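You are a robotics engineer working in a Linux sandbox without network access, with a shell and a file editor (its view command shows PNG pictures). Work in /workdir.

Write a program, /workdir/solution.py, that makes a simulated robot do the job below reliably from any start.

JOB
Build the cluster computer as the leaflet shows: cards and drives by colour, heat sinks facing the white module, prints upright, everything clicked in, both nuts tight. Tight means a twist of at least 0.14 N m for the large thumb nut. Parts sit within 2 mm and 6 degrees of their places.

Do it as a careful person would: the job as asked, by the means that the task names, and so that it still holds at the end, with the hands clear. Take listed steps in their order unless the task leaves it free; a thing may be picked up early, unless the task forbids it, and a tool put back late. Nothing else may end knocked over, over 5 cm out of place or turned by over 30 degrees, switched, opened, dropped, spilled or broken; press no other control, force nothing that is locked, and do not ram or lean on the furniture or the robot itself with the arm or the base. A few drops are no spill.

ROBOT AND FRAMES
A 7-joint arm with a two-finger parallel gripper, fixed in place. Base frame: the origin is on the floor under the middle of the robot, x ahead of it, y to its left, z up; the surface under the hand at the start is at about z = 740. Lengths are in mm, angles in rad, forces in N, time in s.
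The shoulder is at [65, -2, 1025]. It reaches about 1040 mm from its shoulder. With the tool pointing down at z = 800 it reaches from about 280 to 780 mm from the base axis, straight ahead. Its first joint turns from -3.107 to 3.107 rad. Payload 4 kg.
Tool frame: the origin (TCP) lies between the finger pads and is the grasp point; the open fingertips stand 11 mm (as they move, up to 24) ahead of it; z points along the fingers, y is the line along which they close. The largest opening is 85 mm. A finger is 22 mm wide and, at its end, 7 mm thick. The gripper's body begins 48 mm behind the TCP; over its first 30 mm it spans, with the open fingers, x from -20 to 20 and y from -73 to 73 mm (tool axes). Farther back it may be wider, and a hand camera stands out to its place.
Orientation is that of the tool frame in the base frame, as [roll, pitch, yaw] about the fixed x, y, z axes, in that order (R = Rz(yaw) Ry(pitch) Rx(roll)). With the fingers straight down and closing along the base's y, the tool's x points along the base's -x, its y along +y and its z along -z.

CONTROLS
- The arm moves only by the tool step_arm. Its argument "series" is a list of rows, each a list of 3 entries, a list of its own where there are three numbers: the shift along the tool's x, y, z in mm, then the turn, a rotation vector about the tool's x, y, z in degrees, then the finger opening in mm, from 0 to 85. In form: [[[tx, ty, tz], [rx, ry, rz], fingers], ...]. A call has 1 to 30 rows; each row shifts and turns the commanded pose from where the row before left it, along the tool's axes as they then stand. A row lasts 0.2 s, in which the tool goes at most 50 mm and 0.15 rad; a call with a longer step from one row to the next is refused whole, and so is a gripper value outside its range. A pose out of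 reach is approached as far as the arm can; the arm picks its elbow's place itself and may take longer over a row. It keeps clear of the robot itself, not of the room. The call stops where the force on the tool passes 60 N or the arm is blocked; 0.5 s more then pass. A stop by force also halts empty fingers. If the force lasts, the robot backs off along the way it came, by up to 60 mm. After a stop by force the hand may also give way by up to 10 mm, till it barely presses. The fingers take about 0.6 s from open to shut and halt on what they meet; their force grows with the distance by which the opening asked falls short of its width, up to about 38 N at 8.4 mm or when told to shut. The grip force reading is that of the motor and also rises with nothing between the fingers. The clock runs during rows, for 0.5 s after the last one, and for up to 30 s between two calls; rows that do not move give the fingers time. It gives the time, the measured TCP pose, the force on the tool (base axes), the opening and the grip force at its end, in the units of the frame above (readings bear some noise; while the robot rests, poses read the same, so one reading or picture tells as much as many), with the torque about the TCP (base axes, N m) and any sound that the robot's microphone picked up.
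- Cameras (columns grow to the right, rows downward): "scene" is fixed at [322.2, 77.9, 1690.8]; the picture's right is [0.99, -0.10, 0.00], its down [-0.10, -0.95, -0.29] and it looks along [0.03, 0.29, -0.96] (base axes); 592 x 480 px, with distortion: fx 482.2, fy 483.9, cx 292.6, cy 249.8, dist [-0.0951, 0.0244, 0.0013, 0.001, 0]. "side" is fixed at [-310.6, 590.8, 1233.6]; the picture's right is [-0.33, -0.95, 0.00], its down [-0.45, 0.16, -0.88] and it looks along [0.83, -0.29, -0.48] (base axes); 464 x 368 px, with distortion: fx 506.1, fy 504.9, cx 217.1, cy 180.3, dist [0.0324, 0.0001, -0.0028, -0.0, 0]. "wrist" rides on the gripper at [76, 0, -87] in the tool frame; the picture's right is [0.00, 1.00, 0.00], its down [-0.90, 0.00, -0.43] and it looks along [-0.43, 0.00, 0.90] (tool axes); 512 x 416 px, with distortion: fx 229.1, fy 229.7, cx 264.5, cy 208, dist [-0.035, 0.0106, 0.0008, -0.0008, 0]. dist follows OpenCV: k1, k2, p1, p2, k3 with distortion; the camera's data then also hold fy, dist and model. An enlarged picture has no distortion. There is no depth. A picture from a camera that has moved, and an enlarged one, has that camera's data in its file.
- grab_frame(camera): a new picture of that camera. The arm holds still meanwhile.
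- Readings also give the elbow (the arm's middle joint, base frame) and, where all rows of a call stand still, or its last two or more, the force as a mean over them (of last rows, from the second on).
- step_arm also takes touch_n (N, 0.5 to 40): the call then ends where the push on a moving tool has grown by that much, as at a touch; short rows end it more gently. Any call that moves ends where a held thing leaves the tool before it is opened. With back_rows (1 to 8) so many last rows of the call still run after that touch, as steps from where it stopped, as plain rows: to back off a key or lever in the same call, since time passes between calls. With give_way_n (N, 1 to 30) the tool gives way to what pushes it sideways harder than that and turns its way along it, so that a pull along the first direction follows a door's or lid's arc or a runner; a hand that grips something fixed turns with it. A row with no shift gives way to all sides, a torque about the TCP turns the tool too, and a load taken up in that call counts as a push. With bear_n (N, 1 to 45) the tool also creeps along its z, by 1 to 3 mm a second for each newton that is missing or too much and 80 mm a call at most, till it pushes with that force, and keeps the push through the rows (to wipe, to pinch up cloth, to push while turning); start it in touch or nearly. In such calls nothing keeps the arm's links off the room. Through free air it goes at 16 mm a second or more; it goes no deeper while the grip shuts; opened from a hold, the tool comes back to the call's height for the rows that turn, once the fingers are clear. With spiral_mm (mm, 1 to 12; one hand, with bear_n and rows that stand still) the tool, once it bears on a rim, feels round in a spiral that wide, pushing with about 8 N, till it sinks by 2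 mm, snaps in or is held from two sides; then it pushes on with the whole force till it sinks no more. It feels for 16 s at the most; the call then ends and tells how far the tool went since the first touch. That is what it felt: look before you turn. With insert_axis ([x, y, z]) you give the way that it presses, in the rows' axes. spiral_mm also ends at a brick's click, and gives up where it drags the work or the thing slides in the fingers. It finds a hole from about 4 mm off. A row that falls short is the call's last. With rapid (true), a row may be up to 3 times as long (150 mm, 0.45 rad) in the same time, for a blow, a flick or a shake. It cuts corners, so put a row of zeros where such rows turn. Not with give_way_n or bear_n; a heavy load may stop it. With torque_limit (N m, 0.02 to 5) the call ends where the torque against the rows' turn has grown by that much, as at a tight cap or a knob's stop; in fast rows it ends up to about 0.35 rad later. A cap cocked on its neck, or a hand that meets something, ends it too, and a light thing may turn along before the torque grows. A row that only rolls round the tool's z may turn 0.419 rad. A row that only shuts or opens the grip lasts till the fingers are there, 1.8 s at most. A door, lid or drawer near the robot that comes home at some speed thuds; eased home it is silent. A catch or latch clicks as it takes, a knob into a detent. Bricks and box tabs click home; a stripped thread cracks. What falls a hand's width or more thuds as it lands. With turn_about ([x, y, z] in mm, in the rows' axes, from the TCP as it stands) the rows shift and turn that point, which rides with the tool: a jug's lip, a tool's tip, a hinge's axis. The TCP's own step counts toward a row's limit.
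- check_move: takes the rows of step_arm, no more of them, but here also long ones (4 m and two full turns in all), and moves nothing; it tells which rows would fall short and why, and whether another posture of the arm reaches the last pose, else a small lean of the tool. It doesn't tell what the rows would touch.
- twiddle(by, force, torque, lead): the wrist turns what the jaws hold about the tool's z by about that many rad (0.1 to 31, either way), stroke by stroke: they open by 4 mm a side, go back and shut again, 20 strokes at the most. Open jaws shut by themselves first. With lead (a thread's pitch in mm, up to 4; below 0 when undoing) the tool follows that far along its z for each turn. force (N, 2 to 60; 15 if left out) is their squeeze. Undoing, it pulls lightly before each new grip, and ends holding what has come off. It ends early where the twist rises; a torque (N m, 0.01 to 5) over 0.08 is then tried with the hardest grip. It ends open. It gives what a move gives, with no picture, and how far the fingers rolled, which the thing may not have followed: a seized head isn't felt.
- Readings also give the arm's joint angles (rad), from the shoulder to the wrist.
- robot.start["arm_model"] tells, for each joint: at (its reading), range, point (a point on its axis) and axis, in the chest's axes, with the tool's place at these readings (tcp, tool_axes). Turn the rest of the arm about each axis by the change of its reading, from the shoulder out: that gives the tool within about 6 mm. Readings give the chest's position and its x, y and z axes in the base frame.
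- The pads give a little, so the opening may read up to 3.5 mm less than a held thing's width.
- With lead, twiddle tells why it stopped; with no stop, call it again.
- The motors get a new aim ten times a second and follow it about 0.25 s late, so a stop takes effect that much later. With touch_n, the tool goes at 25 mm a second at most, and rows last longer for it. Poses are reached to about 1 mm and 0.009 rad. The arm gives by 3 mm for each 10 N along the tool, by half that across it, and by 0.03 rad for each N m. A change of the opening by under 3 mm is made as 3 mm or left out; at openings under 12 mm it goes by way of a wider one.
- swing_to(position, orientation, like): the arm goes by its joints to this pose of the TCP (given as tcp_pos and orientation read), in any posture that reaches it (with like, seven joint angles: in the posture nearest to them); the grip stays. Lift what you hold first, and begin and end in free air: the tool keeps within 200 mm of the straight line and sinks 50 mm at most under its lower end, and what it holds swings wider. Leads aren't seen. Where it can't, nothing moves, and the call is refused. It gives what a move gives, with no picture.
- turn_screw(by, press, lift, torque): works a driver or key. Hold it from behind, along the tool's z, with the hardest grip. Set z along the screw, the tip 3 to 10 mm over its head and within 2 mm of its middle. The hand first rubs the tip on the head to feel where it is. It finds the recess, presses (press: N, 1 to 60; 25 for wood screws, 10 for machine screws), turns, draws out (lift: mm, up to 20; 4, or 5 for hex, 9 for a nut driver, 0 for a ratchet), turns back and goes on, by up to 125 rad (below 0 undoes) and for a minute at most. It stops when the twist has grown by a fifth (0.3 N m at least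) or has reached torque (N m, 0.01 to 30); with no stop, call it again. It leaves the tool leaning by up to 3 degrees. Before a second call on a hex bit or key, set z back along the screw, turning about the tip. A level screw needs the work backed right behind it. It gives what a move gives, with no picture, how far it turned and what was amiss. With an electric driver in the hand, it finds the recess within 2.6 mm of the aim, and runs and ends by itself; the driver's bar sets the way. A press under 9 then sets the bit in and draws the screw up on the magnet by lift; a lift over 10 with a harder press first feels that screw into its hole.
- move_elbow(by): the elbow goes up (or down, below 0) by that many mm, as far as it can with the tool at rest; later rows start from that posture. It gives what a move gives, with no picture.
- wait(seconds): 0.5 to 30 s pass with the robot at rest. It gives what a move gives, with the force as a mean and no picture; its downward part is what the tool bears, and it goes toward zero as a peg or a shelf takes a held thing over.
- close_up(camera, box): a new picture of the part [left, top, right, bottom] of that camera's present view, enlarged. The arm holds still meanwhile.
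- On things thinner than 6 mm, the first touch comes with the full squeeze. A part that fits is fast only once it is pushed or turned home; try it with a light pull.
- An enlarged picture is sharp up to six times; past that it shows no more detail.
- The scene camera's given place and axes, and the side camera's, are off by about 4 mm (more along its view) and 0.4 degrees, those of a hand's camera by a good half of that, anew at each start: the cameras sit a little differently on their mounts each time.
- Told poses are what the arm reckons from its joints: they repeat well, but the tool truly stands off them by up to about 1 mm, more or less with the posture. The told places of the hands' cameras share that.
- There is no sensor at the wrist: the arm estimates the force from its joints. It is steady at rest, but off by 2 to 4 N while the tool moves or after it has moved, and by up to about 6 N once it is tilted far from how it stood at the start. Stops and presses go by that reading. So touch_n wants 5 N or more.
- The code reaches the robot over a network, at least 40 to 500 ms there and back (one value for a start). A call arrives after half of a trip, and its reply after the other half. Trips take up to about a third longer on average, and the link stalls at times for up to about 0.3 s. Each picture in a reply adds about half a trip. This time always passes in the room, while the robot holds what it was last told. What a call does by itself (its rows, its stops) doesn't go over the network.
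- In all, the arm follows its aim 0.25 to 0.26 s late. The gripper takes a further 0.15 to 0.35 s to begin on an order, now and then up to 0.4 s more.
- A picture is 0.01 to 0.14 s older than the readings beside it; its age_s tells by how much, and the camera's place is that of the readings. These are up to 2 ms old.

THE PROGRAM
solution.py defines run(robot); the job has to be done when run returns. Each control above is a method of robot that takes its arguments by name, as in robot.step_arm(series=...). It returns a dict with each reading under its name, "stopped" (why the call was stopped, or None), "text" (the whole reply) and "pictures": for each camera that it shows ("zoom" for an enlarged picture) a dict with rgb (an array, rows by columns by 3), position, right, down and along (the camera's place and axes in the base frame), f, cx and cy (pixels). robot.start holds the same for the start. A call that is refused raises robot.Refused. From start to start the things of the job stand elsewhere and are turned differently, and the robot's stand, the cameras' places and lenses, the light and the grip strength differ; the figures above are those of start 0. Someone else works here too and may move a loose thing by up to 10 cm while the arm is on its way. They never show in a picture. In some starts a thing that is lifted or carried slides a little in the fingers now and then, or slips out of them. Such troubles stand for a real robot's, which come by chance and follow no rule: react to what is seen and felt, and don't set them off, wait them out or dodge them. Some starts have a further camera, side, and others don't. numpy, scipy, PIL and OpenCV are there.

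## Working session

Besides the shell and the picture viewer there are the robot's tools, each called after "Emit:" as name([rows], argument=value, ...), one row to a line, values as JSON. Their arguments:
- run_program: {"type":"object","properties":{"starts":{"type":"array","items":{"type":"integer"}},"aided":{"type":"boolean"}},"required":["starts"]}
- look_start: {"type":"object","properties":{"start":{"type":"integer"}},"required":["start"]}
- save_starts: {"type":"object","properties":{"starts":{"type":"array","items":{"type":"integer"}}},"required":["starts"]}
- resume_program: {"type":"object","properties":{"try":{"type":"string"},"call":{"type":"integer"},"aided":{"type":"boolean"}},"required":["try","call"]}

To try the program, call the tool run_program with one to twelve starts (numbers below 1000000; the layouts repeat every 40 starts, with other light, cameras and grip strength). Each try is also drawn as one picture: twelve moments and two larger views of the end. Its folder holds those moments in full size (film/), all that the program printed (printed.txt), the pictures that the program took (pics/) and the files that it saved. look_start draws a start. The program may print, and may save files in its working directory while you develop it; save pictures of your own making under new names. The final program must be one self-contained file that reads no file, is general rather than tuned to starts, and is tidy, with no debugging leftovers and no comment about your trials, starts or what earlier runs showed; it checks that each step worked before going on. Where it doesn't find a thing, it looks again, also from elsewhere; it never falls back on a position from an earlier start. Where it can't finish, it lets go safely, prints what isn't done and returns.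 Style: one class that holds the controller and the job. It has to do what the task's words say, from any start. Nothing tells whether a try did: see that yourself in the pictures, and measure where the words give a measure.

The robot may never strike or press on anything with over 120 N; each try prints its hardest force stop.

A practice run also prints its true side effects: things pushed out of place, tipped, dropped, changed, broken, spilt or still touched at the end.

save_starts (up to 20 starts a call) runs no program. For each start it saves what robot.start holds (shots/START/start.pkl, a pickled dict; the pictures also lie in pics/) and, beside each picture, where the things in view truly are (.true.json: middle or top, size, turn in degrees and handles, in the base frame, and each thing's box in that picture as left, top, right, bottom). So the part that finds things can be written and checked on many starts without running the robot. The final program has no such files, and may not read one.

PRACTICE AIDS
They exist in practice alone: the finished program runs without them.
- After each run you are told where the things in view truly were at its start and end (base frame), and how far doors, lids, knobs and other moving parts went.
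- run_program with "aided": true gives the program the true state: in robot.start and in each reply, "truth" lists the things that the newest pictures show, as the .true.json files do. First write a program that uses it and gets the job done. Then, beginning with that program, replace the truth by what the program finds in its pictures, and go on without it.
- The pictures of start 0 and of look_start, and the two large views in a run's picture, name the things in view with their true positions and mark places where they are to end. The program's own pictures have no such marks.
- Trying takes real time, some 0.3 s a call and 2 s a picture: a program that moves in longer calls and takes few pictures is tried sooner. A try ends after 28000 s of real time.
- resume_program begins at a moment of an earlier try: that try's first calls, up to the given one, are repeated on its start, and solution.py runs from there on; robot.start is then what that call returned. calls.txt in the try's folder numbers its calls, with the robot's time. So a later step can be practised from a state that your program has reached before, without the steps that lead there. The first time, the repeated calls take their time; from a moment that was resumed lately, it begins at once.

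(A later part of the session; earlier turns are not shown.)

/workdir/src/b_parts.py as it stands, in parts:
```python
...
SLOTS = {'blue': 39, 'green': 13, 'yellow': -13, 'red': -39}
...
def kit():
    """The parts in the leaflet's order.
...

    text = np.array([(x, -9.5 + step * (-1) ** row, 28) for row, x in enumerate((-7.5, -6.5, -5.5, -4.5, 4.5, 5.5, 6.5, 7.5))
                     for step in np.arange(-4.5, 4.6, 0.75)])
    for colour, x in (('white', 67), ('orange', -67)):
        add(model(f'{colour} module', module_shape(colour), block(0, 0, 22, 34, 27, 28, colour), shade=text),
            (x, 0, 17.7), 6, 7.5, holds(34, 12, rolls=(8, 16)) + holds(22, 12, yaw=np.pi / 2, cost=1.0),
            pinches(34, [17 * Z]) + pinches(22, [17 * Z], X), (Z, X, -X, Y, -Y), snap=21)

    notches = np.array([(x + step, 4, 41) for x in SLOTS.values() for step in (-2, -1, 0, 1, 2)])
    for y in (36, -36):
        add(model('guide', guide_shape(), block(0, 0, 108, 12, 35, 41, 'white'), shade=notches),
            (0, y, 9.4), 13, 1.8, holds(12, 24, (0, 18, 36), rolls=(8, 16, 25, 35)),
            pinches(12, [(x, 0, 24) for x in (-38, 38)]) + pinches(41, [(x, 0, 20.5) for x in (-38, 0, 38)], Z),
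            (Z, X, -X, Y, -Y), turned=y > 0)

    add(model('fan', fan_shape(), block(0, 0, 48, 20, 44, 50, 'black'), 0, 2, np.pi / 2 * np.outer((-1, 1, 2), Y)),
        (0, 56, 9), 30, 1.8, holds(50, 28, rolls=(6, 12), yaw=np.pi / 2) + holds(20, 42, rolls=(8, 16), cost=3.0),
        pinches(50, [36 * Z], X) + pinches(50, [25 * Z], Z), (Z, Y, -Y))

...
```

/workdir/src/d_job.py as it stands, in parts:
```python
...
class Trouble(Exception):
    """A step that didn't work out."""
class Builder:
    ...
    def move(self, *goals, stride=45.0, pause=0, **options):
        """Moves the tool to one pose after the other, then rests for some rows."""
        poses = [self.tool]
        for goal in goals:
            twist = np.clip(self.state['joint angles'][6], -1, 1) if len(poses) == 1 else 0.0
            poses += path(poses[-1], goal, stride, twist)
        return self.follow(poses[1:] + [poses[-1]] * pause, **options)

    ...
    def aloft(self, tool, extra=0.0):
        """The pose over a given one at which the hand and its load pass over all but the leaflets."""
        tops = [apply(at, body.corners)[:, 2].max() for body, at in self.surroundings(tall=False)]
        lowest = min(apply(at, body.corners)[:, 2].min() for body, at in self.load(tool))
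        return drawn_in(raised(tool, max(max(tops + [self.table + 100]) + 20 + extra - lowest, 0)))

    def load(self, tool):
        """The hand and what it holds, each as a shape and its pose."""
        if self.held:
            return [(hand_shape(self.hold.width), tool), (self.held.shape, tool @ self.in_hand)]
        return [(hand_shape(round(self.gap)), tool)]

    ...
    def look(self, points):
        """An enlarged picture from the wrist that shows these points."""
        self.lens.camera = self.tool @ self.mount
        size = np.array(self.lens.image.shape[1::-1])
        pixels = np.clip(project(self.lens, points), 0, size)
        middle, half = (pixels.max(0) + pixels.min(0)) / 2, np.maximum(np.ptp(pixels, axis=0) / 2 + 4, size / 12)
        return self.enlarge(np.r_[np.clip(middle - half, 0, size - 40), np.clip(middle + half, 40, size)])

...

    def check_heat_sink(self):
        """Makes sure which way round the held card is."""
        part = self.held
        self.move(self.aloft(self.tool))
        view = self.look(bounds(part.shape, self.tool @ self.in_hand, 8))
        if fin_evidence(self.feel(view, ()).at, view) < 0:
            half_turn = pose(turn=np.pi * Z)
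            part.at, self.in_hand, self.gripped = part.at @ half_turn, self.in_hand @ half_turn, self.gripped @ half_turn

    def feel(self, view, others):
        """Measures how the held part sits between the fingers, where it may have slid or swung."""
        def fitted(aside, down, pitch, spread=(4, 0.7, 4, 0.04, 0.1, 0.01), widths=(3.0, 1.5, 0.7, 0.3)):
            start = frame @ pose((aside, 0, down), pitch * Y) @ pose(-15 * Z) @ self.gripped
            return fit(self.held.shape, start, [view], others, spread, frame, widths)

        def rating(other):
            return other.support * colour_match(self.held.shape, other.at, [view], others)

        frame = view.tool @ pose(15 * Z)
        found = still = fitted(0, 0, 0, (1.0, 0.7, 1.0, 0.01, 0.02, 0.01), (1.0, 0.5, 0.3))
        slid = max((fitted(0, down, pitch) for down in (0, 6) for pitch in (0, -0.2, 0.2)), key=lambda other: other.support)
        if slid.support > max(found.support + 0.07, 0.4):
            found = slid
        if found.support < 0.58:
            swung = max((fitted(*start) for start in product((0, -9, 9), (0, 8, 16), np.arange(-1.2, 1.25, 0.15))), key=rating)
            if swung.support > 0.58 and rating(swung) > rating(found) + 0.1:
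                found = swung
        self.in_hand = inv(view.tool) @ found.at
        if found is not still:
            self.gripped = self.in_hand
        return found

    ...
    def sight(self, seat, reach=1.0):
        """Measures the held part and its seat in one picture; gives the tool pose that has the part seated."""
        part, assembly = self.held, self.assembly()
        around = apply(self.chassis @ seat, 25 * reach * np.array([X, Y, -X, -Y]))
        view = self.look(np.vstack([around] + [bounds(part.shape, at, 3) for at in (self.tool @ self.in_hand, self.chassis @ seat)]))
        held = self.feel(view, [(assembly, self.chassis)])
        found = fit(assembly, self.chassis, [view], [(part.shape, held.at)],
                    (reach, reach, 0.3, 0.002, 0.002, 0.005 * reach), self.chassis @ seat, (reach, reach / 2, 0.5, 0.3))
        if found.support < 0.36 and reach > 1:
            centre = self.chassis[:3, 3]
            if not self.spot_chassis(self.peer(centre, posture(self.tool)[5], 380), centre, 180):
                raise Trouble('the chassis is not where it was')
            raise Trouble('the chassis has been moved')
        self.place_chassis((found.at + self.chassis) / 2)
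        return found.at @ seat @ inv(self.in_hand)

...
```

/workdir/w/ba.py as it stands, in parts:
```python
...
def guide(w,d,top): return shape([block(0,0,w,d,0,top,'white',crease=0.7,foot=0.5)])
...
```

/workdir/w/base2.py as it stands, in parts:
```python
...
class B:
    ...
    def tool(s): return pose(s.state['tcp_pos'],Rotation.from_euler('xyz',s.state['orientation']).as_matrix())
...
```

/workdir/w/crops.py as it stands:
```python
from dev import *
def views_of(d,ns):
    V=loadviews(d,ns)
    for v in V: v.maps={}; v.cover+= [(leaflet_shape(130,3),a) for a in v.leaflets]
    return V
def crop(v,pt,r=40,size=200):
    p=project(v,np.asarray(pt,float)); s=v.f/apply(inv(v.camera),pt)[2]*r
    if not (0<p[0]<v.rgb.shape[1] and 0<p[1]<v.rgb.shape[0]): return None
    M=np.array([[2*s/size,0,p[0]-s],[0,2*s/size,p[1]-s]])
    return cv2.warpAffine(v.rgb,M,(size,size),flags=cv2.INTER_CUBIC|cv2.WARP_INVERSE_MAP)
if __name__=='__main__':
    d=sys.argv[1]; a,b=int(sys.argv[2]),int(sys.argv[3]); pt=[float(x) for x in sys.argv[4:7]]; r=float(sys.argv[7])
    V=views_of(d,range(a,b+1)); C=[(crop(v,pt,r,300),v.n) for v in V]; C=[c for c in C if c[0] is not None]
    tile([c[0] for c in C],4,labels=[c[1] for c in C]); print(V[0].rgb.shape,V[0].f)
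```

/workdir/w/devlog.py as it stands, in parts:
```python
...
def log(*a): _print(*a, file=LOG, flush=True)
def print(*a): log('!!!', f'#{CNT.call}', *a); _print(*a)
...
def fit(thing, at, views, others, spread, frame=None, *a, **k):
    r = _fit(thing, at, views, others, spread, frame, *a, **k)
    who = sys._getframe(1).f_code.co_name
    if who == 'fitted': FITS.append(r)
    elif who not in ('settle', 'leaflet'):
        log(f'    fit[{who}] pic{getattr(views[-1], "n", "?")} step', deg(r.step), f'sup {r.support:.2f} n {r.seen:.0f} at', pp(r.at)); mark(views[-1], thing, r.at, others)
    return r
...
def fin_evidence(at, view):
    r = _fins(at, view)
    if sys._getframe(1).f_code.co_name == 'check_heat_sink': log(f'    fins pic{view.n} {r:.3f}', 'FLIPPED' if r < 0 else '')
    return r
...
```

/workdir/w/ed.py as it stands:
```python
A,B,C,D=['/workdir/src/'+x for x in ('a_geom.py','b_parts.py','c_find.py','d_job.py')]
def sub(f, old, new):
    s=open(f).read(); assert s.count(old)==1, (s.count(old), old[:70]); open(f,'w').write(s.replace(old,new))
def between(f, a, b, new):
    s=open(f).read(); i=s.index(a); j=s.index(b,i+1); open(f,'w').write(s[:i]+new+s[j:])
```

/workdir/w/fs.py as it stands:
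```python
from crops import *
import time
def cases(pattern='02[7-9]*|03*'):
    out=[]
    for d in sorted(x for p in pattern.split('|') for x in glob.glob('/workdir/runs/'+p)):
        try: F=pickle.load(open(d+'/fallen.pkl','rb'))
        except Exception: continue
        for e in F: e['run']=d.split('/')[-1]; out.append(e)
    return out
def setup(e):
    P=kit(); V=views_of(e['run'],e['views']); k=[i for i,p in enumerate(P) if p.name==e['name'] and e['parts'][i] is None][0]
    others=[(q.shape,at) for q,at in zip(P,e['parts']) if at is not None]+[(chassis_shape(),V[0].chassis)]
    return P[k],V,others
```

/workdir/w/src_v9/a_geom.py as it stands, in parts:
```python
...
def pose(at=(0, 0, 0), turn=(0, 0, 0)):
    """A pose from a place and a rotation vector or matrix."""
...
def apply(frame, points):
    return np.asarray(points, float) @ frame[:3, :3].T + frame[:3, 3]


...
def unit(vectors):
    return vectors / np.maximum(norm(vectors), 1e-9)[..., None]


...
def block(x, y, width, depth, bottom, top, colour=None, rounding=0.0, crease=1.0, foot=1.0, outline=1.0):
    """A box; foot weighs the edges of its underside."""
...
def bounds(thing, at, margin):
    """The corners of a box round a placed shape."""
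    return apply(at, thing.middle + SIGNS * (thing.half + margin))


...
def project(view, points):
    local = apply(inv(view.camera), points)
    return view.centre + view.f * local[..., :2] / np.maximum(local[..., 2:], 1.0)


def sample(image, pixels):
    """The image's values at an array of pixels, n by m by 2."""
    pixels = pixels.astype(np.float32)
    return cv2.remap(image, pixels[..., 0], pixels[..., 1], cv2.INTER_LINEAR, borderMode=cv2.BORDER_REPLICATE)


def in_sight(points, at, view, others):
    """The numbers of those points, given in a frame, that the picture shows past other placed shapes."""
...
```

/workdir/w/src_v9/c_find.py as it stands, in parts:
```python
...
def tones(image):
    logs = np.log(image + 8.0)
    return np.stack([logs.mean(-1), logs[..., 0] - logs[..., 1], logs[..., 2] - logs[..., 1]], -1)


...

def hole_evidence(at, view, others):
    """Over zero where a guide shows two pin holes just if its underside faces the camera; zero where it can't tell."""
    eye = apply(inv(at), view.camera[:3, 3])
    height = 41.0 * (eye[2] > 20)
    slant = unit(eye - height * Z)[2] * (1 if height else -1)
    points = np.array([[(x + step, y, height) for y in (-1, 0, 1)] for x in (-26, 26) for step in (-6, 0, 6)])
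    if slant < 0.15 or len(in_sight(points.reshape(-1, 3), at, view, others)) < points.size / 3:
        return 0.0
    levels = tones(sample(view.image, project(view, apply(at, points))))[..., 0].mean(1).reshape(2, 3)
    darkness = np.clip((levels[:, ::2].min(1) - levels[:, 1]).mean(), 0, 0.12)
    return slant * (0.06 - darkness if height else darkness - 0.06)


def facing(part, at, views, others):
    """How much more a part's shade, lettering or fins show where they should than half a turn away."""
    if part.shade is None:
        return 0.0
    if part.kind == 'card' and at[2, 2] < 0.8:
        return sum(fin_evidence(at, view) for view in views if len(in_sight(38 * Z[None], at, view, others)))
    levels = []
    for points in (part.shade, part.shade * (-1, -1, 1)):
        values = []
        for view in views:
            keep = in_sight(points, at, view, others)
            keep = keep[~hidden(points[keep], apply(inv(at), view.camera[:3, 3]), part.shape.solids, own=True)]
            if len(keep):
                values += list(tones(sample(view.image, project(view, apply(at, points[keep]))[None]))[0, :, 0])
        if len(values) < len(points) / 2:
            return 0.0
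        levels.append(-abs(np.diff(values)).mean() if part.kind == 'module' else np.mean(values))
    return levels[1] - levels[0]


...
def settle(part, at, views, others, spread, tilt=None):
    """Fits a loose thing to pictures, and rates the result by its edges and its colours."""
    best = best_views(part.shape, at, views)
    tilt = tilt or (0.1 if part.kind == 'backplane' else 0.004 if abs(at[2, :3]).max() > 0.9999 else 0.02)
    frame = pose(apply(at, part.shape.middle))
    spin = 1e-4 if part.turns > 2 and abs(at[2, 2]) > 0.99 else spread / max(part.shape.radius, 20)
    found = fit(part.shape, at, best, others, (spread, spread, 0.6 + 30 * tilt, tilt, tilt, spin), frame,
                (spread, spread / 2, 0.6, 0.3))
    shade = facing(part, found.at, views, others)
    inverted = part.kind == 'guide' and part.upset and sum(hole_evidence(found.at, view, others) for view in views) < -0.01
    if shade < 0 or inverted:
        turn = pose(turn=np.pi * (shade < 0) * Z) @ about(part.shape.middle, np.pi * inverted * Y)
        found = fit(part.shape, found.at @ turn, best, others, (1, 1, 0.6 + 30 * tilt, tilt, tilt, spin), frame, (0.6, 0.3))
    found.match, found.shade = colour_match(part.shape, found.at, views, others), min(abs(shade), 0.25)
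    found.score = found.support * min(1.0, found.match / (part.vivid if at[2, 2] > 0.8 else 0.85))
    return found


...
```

```bash
cd /workdir/w && python - <<'EOF'
from ed import *
between(C, "def hole_evidence(at, view, others):", "def facing(part, at, views, others):", '''def darkness(places, at, view, others):
    """How much darker a picture shows places on a guide than 6 mm to either side; nan if too few are in sight."""
    rows = np.array(list(places))[:, None] + np.outer((-6, 0, 6), X)
    shown = np.isin(np.arange(3 * len(rows)), in_sight(rows.reshape(-1, 3), at, view, others)).reshape(-1, 3).all(1)
    levels = tones(sample(view.image, project(view, apply(at, rows))))[shown, :, 0]
    return np.median(np.median(levels, 1) - levels[:, 1]) if 2 * shown.sum() >= len(rows) else np.nan


def guide_evidence(at, view, others):
    """Two figures, over zero where a guide shows its grooves and its pin holes on the sides where they should be."""
    def marked(xs, ys, zs, most):
        return min(abs(darkness(product(xs, ys, zs), at, view, others)), most)

    eye = apply(inv(at), view.camera[:3, 3]) - 20.5 * Z
    side, end = np.sign(eye[1:])
    side_slant, end_slant = side * unit(eye - 6 * side * Y)[1], end * unit(eye - 20.5 * end * Z)[2]
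    slots, height = SLOTS.values(), [20.5 + 20.5 * end]
    grooves = side * (marked(slots, [6 * side], (8, 20, 32), 0.2) - 0.1) * side_slant * (side_slant > 0.25)
    notches = (marked(slots, [4.5], height, 0.3) - marked(slots, [-4.5], height, 0.3)) * end_slant * (end_slant > 0.15)
    holes = end * (0.06 - marked((-26, 26), (-1, 0, 1), height, 0.12)) * end_slant * (end_slant > 0.15)
    return np.nan_to_num([np.nansum([grooves, notches]), holes])


''')
sub(C, '''    """How much more a part's shade, lettering or fins show where they should than half a turn away."""
    if part.shade is None:
''', '''    """How much more a part's shade, lettering, fins or grooves show where they should than half a turn away."""
    if part.kind == 'guide':
        return sum(guide_evidence(at, view, others)[0] for view in views)
    if part.shade is None:
''')
sub(C, "part.upset and sum(hole_evidence(found.at, view, others) for view in views) < -0.01", "part.upset and sum(guide_evidence(found.at, view, others)[1] for view in views) < -0.01")
sub(B, '''    notches = np.array([(x + step, 4, 41) for x in SLOTS.values() for step in (-2, -1, 0, 1, 2)])
''', '')
sub(B, "block(0, 0, 108, 12, 35, 41, 'white'), shade=notches),", "block(0, 0, 108, 12, 35, 41, 'white')),")
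EOF
cat > tgv2.py <<'EOF'
from fs import *
import re
part=kit()[3]
for run in sys.argv[1:]:
    T=open(f'/workdir/runs/{run}/log.txt').read(); print(run)
    for m in re.finditer(r'===== ([34]) guide(.*?)(?======|\Z)',T,re.S):
        k=int(m[1]); out=[]; last=None
        if '!!!' not in m[2]: continue
        for n in re.findall(r'(confirm|feel|fallen) pics? ?(\d+)(?:-(\d+))?',m[2]):
            if n[0]=='feel' and (last=='feel'): continue
            last=n[0]
            if n[0]=='fallen':
                e=[e for e in pickle.load(open(f'/workdir/runs/{run}/fallen.pkl','rb')) if e['views'][0]==int(n[1])][0]; V=views_of(run,e['views']); at=e['best']
                if at is None: continue
            else:
                V=views_of(run,[int(n[1])]); v=V[0]; at=v.parts[k][1] if n[0]=='confirm' else v.tool@v.in_hand
                at=fit(part.shape,at,[v],(),(2,2,1,.02,.02,.05)).at
            g=sum(guide_evidence(at,v,()) for v in V); a=np.argmax(abs(at[2,:3]))
            out.append(f"{n[0][:2]}{n[1]}{'+' if at[2,a]>0 else '-'}{'xyz'[a]} {g[0]:+.2f}/{g[1]:+.3f}")
        print('  ',', '.join(out))
EOF
OMP_NUM_THREADS=1 python tgv2.py 031_start2001 031_start2004 031_start2008 031_start2012 031_start2023 031_start2033 030_start1030 030_start1002 030_start1021 030_start1009
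```

```text
031_start2001
   co73+z +0.27/+0.053, co76+z +0.24/+0.048, fa83+z +1.72/+0.331, fa92+z +0.85/+0.162, co98+z +0.26/+0.051, co100+z +0.22/+0.044, fe104+z +0.22/+0.043
031_start2004
   co73+z +0.27/+0.054, co76+z +0.23/+0.047, fa83-y +0.56/+0.047, fa92-y +0.31/+0.028, co116-y +0.09/+0.000, co118-y +0.08/+0.000, fe122-y +0.08/+0.000, fa128-y +0.30/+0.023, co134-y +0.06/+0.000, co136-y +0.04/+0.000, fe140+x +0.04/+0.000, fa148+x +0.08/+0.032, co154+x +0.00/+0.014, co156+x +0.01/+0.019, co163-x -0.00/+0.014, co165-x -0.00/+0.019, fe169+z -0.05/+0.019
031_start2008
   co73+z +0.27/+0.054, co76+z +0.23/+0.046, fa83-y -0.26/+0.014, fa93-y -0.32/+0.029, co117-y -0.10/+0.000, co119-y -0.10/+0.000, fe123-x -0.10/+0.000, fa130-x -0.05/+0.031, co136-x -0.02/+0.014, co138-x -0.07/+0.018, fe142+z -0.05/+0.019
031_start2012
   co73+z +0.27/+0.053, co76+z +0.24/+0.048, fa83+z +1.71/+0.331, fa92+z +0.87/+0.161, co98+z +0.27/+0.054, co100+z +0.24/+0.048, fe104+z +0.22/+0.048
031_start2023
   co77+z +0.29/+0.050, co80+z +0.29/+0.058, fa87+z +1.74/+0.337, fa96+z +0.85/+0.164, co103+z +0.24/+0.047, co105+z +0.09/+0.022, fe110+z +0.15/+0.036
031_start2033
   co77+z +0.27/+0.054, co80+z +0.23/+0.047, fa87-y +0.57/+0.017, fa96-y +0.33/+0.006, co120-y +0.10/+0.000, co122-y +0.10/+0.000, fe127+x +0.10/+0.000, fa133+x +0.07/+0.032, co139+x +0.01/+0.014, co141+x +0.06/+0.020, co145-x -0.00/+0.014, co147+x +0.00/+0.014, co149+x +0.04/+0.020, fa153+z -0.04/+0.334, fa162+x +0.10/+0.019, co168+x +0.09/+0.057, co170+x +0.30/+0.060, fe175+z +0.30/+0.060
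030_start1030
   co182+z +0.27/+0.053, co185+z +0.23/+0.046, fa192-y +0.57/+0.004, fa201-y +0.30/+0.020, co225-y +0.10/+0.000, co227-y +0.10/+0.000, fe231-x +0.10/+0.000, fa238+x +0.10/+0.031, co244+x +0.03/+0.000, co246+x +0.05/+0.000, fe250+x +0.05/+0.000, fa256-x +0.11/-0.020, co262-x +0.06/-0.017, co264-x +0.06/-0.024, fe268-x +0.05/-0.024, fa274-x +0.07/-0.036, co280-x +0.01/-0.013, co282-x +0.03/-0.014, fe286+z +0.07/-0.019, fa315-x +0.07/-0.036, co322-x +0.28/-0.056, co324-x +0.16/-0.060, fe328+z +0.30/-0.060, fa368-x +0.09/-0.036, co375-x +0.26/-0.058, co377-x +0.00/-0.058, fe381+z +0.29/-0.058
030_start1002
   co74+z +0.00/+0.060, co84+z +0.03/+0.055, co94+z -0.01/+0.056, fa98+z +0.30/+0.051, fa108+z +0.80/+0.152, co114+z +0.01/+0.060, fa118+z +0.07/+0.167, fa127+z +0.08/+0.124, fa134+y -0.19/-0.017, fa141-y +0.26/+0.032, fa148+z +0.04/+0.061, fa154+z +0.48/+0.136, fa172+z +0.78/+0.146, fa178-y +0.27/-0.010, fa185-y +0.28/+0.025, fa192+z +0.79/+0.140, co206+z +0.00/+0.060, fa210+z +1.67/+0.313, fa219+z +0.80/+0.150, co225+z +0.30/+0.058, co227+z +0.30/+0.060, fe231+z +0.30/+0.060
030_start1021
   co200+z +0.25/+0.051, co203+z +0.22/+0.044, fa211-y +0.57/+0.000, fa220-y +0.30/+0.006, fa246-y +0.57/+0.000, fa255-y +0.30/+0.001, fa263-y +0.57/+0.000, fa272-y +0.34/+0.009, fa280-y +0.57/+0.000, fa289-y +0.32/-0.008, fa297-y +0.57/+0.000, fa306-y +0.33/+0.012, fa314-y +0.57/+0.000, fa323-y +0.30/+0.001
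030_start1009
   co51+z +0.27/+0.053, co54+z +0.24/+0.048, fe59+z +0.00/+0.051
```

```bash
cd /workdir/w && python - <<'EOF'
from ed import *
sub(C, "        return sum(guide_evidence(at, view, others)[0] for view in views)\n", "        return 0.02 + sum(guide_evidence(at, view, others)[0] for view in views)\n")
between(D, "    def check_heat_sink(self):", "    def feel(self, view, others):", '''    def turn_round(self):
        """Notes that the held part is half a turn from how it seemed to be."""
        poses = self.held.at, self.in_hand, self.gripped
        self.held.at, self.in_hand, self.gripped = (at @ pose(turn=np.pi * Z) for at in poses)

    def check_heat_sink(self):
        """Makes sure which way round the held card is."""
        self.move(self.aloft(self.tool))
        view = self.look(bounds(self.held.shape, self.tool @ self.in_hand, 8))
        if fin_evidence(self.feel(view, ()).at, view) < 0:
            self.turn_round()

''')
sub(D, '''        held = self.feel(view, [(assembly, self.chassis)])
''', '''        held = self.feel(view, [(assembly, self.chassis)])
        if part.kind == 'guide' and reach > 1 and facing(part, held.at, [view], ()) < 0:
            self.turn_round()
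            raise Trouble('its grooves face the wrong way')
''')
EOF
cd ..; for d in runs/031_*; do echo $d $(stat -c %y $d/state_0.pkl | cut -c12-19) $(stat -c %y $d/log.txt | cut -c12-19) $(grep "== saved" $d/log.txt | tail -1 | awk '{print $6, $9, $11}'); done; cat w/ti.py | head -40
```

```text
runs/031_start2001 11:55:46 12:33:33 392 2475 504
runs/031_start2003 11:56:47 12:28:47 409 2135 317
runs/031_start2004 11:56:35 12:40:15 436 2865 624
runs/031_start2006 11:56:00 12:43:26 474 3095 717
runs/031_start2008 11:56:04 12:26:26 342 2072 266
runs/031_start2011 11:55:16 12:23:38 392 1904 299
runs/031_start2012 11:56:58 12:36:01 386 2567 491
runs/031_start2016 11:56:33 12:32:44 409 2412 349
runs/031_start2023 11:56:19 12:33:37 369 2473 486
runs/031_start2028 11:56:51 12:28:07 383 2096 274
runs/031_start2033 11:57:02 12:35:53 413 2556 462
runs/031_start2036 11:56:53 12:28:41 436 2172 304
# offline test of identify on saved survey views
import os,sys,time
os.environ['OMP_NUM_THREADS']='1'
exec(open('/workdir/w/dev.py').read())
exec(compile(open('/workdir/src/d_job.py').read(),'d','exec'))
def offline(d):
    s=int(d.split('start')[1]); V=loadviews(d); old=int(d[:3])<22
    if old:
        V=loadviews(d,range(7,15)); m=prep(V); ch=V[0].chassis
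    else:
        V=loadviews(d,range(12,30)); m=V[0].mat; ch=V[0].chassis
        for v in V: v.maps={}
    b=Builder.__new__(Builder); b.parts=kit(); b.chassis=ch; b.chassis_shape=chassis_shape(); b.leaflets=[]; b.held=None; b.table=740.
    while len(b.leaflets)<3 and (at:=leaflet(V,ch[:3,3])) is not None:
        b.leaflets.append((leaflet_shape(130,3),at))
        for v in V: v.cover.append(b.leaflets[-1]); v.maps.pop('open',None)
    return s,b,V
if __name__=='__main__':
  for d in sys.argv[1:]:
    s,b,V=offline(d); _,T=truth_parts(s); t0=time.time(); R={}
    _s=search
    def search(part,*a):
        R[part.name]=r=_s(part,*a); return r
    b.identify(b.parts,V,b.chassis[:3,3],480); search=_s; F=R["fan"]; out=[f"FAN {F[0].score:.2f} next "+"".join([f"{f.score:.2f}" for f in F if norm((f.at-F[0].at)[:3,3])>30][:1])]
    for p in b.parts:
        if p.at is None:
            c=[norm((t.at[:3,3]-p.hint)[:2]) for t in T if t.name==p.name and t.at is not None] if p.hint is not None else [-1]
            out.append(f'{p.name}: NONE hint {min(c,default=-2):.0f} '+' '.join(f'{f.support:.2f}/{f.match:.2f}' for f in R[p.name][:1])); continue
        c=[(norm((t.at-p.at)[:2,3]),np.degrees(wrap(heading(p.at)-heading(t.at)))) for t in T if t.name==p.name and t.at is not None]
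        e=min(c) if c else None
        bad=e and (e[0]>3 or (p.turns==1 and abs(e[1])>10))
        r=min(R[p.name],key=lambda f:norm((f.at-p.at)[:3,3]))
        if bad or r.score<0.55: out.append(f"{p.name}: {r.support:.2f}/{r.match:.2f} "+(f"e{e[0]:.1f} {e[1]:.0f}°" if e else '')+(' BAD' if bad else ''))
    print(d,len(b.leaflets),' | '.join(out),f'{time.time()-t0:.0f}s',flush=True)
```

```bash
cd /workdir; wc -l src/*.py; ls w | head -80; cat w/tia.sh; cat w/mk.sh; ls runs | tail -15
```

```text
   430 src/a_geom.py
   228 src/b_parts.py
   455 src/c_find.py
   845 src/d_job.py
  1958 total
__pycache__
ba.py
ba2.py
base.py
base2.py
brief.sh
colours.pkl
crop.py
crops.py
data.py
det0.png
det14.png
det15.png
det163.png
det168.png
det169.png
det171.png
det174.png
det181.png
det182.png
det188.png
det189.png
det192.png
det196.png
det199.png
det2.png
det5.png
det9.png
dev.py
devlog.py
drop.py
drop2.py
e1.py
e2.py
e3.py
e4.py
ed.py
fit_back.pkl
fit_card.pkl
fit_drive.pkl
fit_fan.pkl
fit_guide.pkl
fit_nut.pkl
fit_orange.pkl
fit_pillar.pkl
fit_plate.pkl
fit_white.pkl
fix0.pkl
fs.py
ims.pkl
ins.py
lay.py
lay2.py
lint.py
m.png
m0.png
m2.png
m20.png
m3.png
m4.png
m_chassis.py
m_parts.py
mix.py
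mk.sh
mods.pkl
mont.py
o1.txt
o2.txt
ov.py
prof.py
quick.py
rec.sh
show.py
src_v1
src_v2
src_v3
src_v4
src_v5
src_v6
src_v7
#!/bin/bash
cd /workdir; export OMP_NUM_THREADS=1 OPENBLAS_NUM_THREADS=1
L=("$@"); n=${#L[@]}; h=$(( (n+1)/2 ))
python w/ti.py "${L[@]:0:h}" > w/td1.txt 2>&1 &
python w/ti.py "${L[@]:h}" > w/td2.txt 2>&1; wait; cat w/td1.txt w/td2.txt
#!/bin/bash
cat /workdir/src/[a-d]_*.py /workdir/w/devlog.py - > /workdir/solution.py
030_start426
030_start427
030_start429
031_start2001
031_start2003
031_start2004
031_start2006
031_start2008
031_start2011
031_start2012
031_start2016
031_start2023
031_start2028
031_start2033
031_start2036
```

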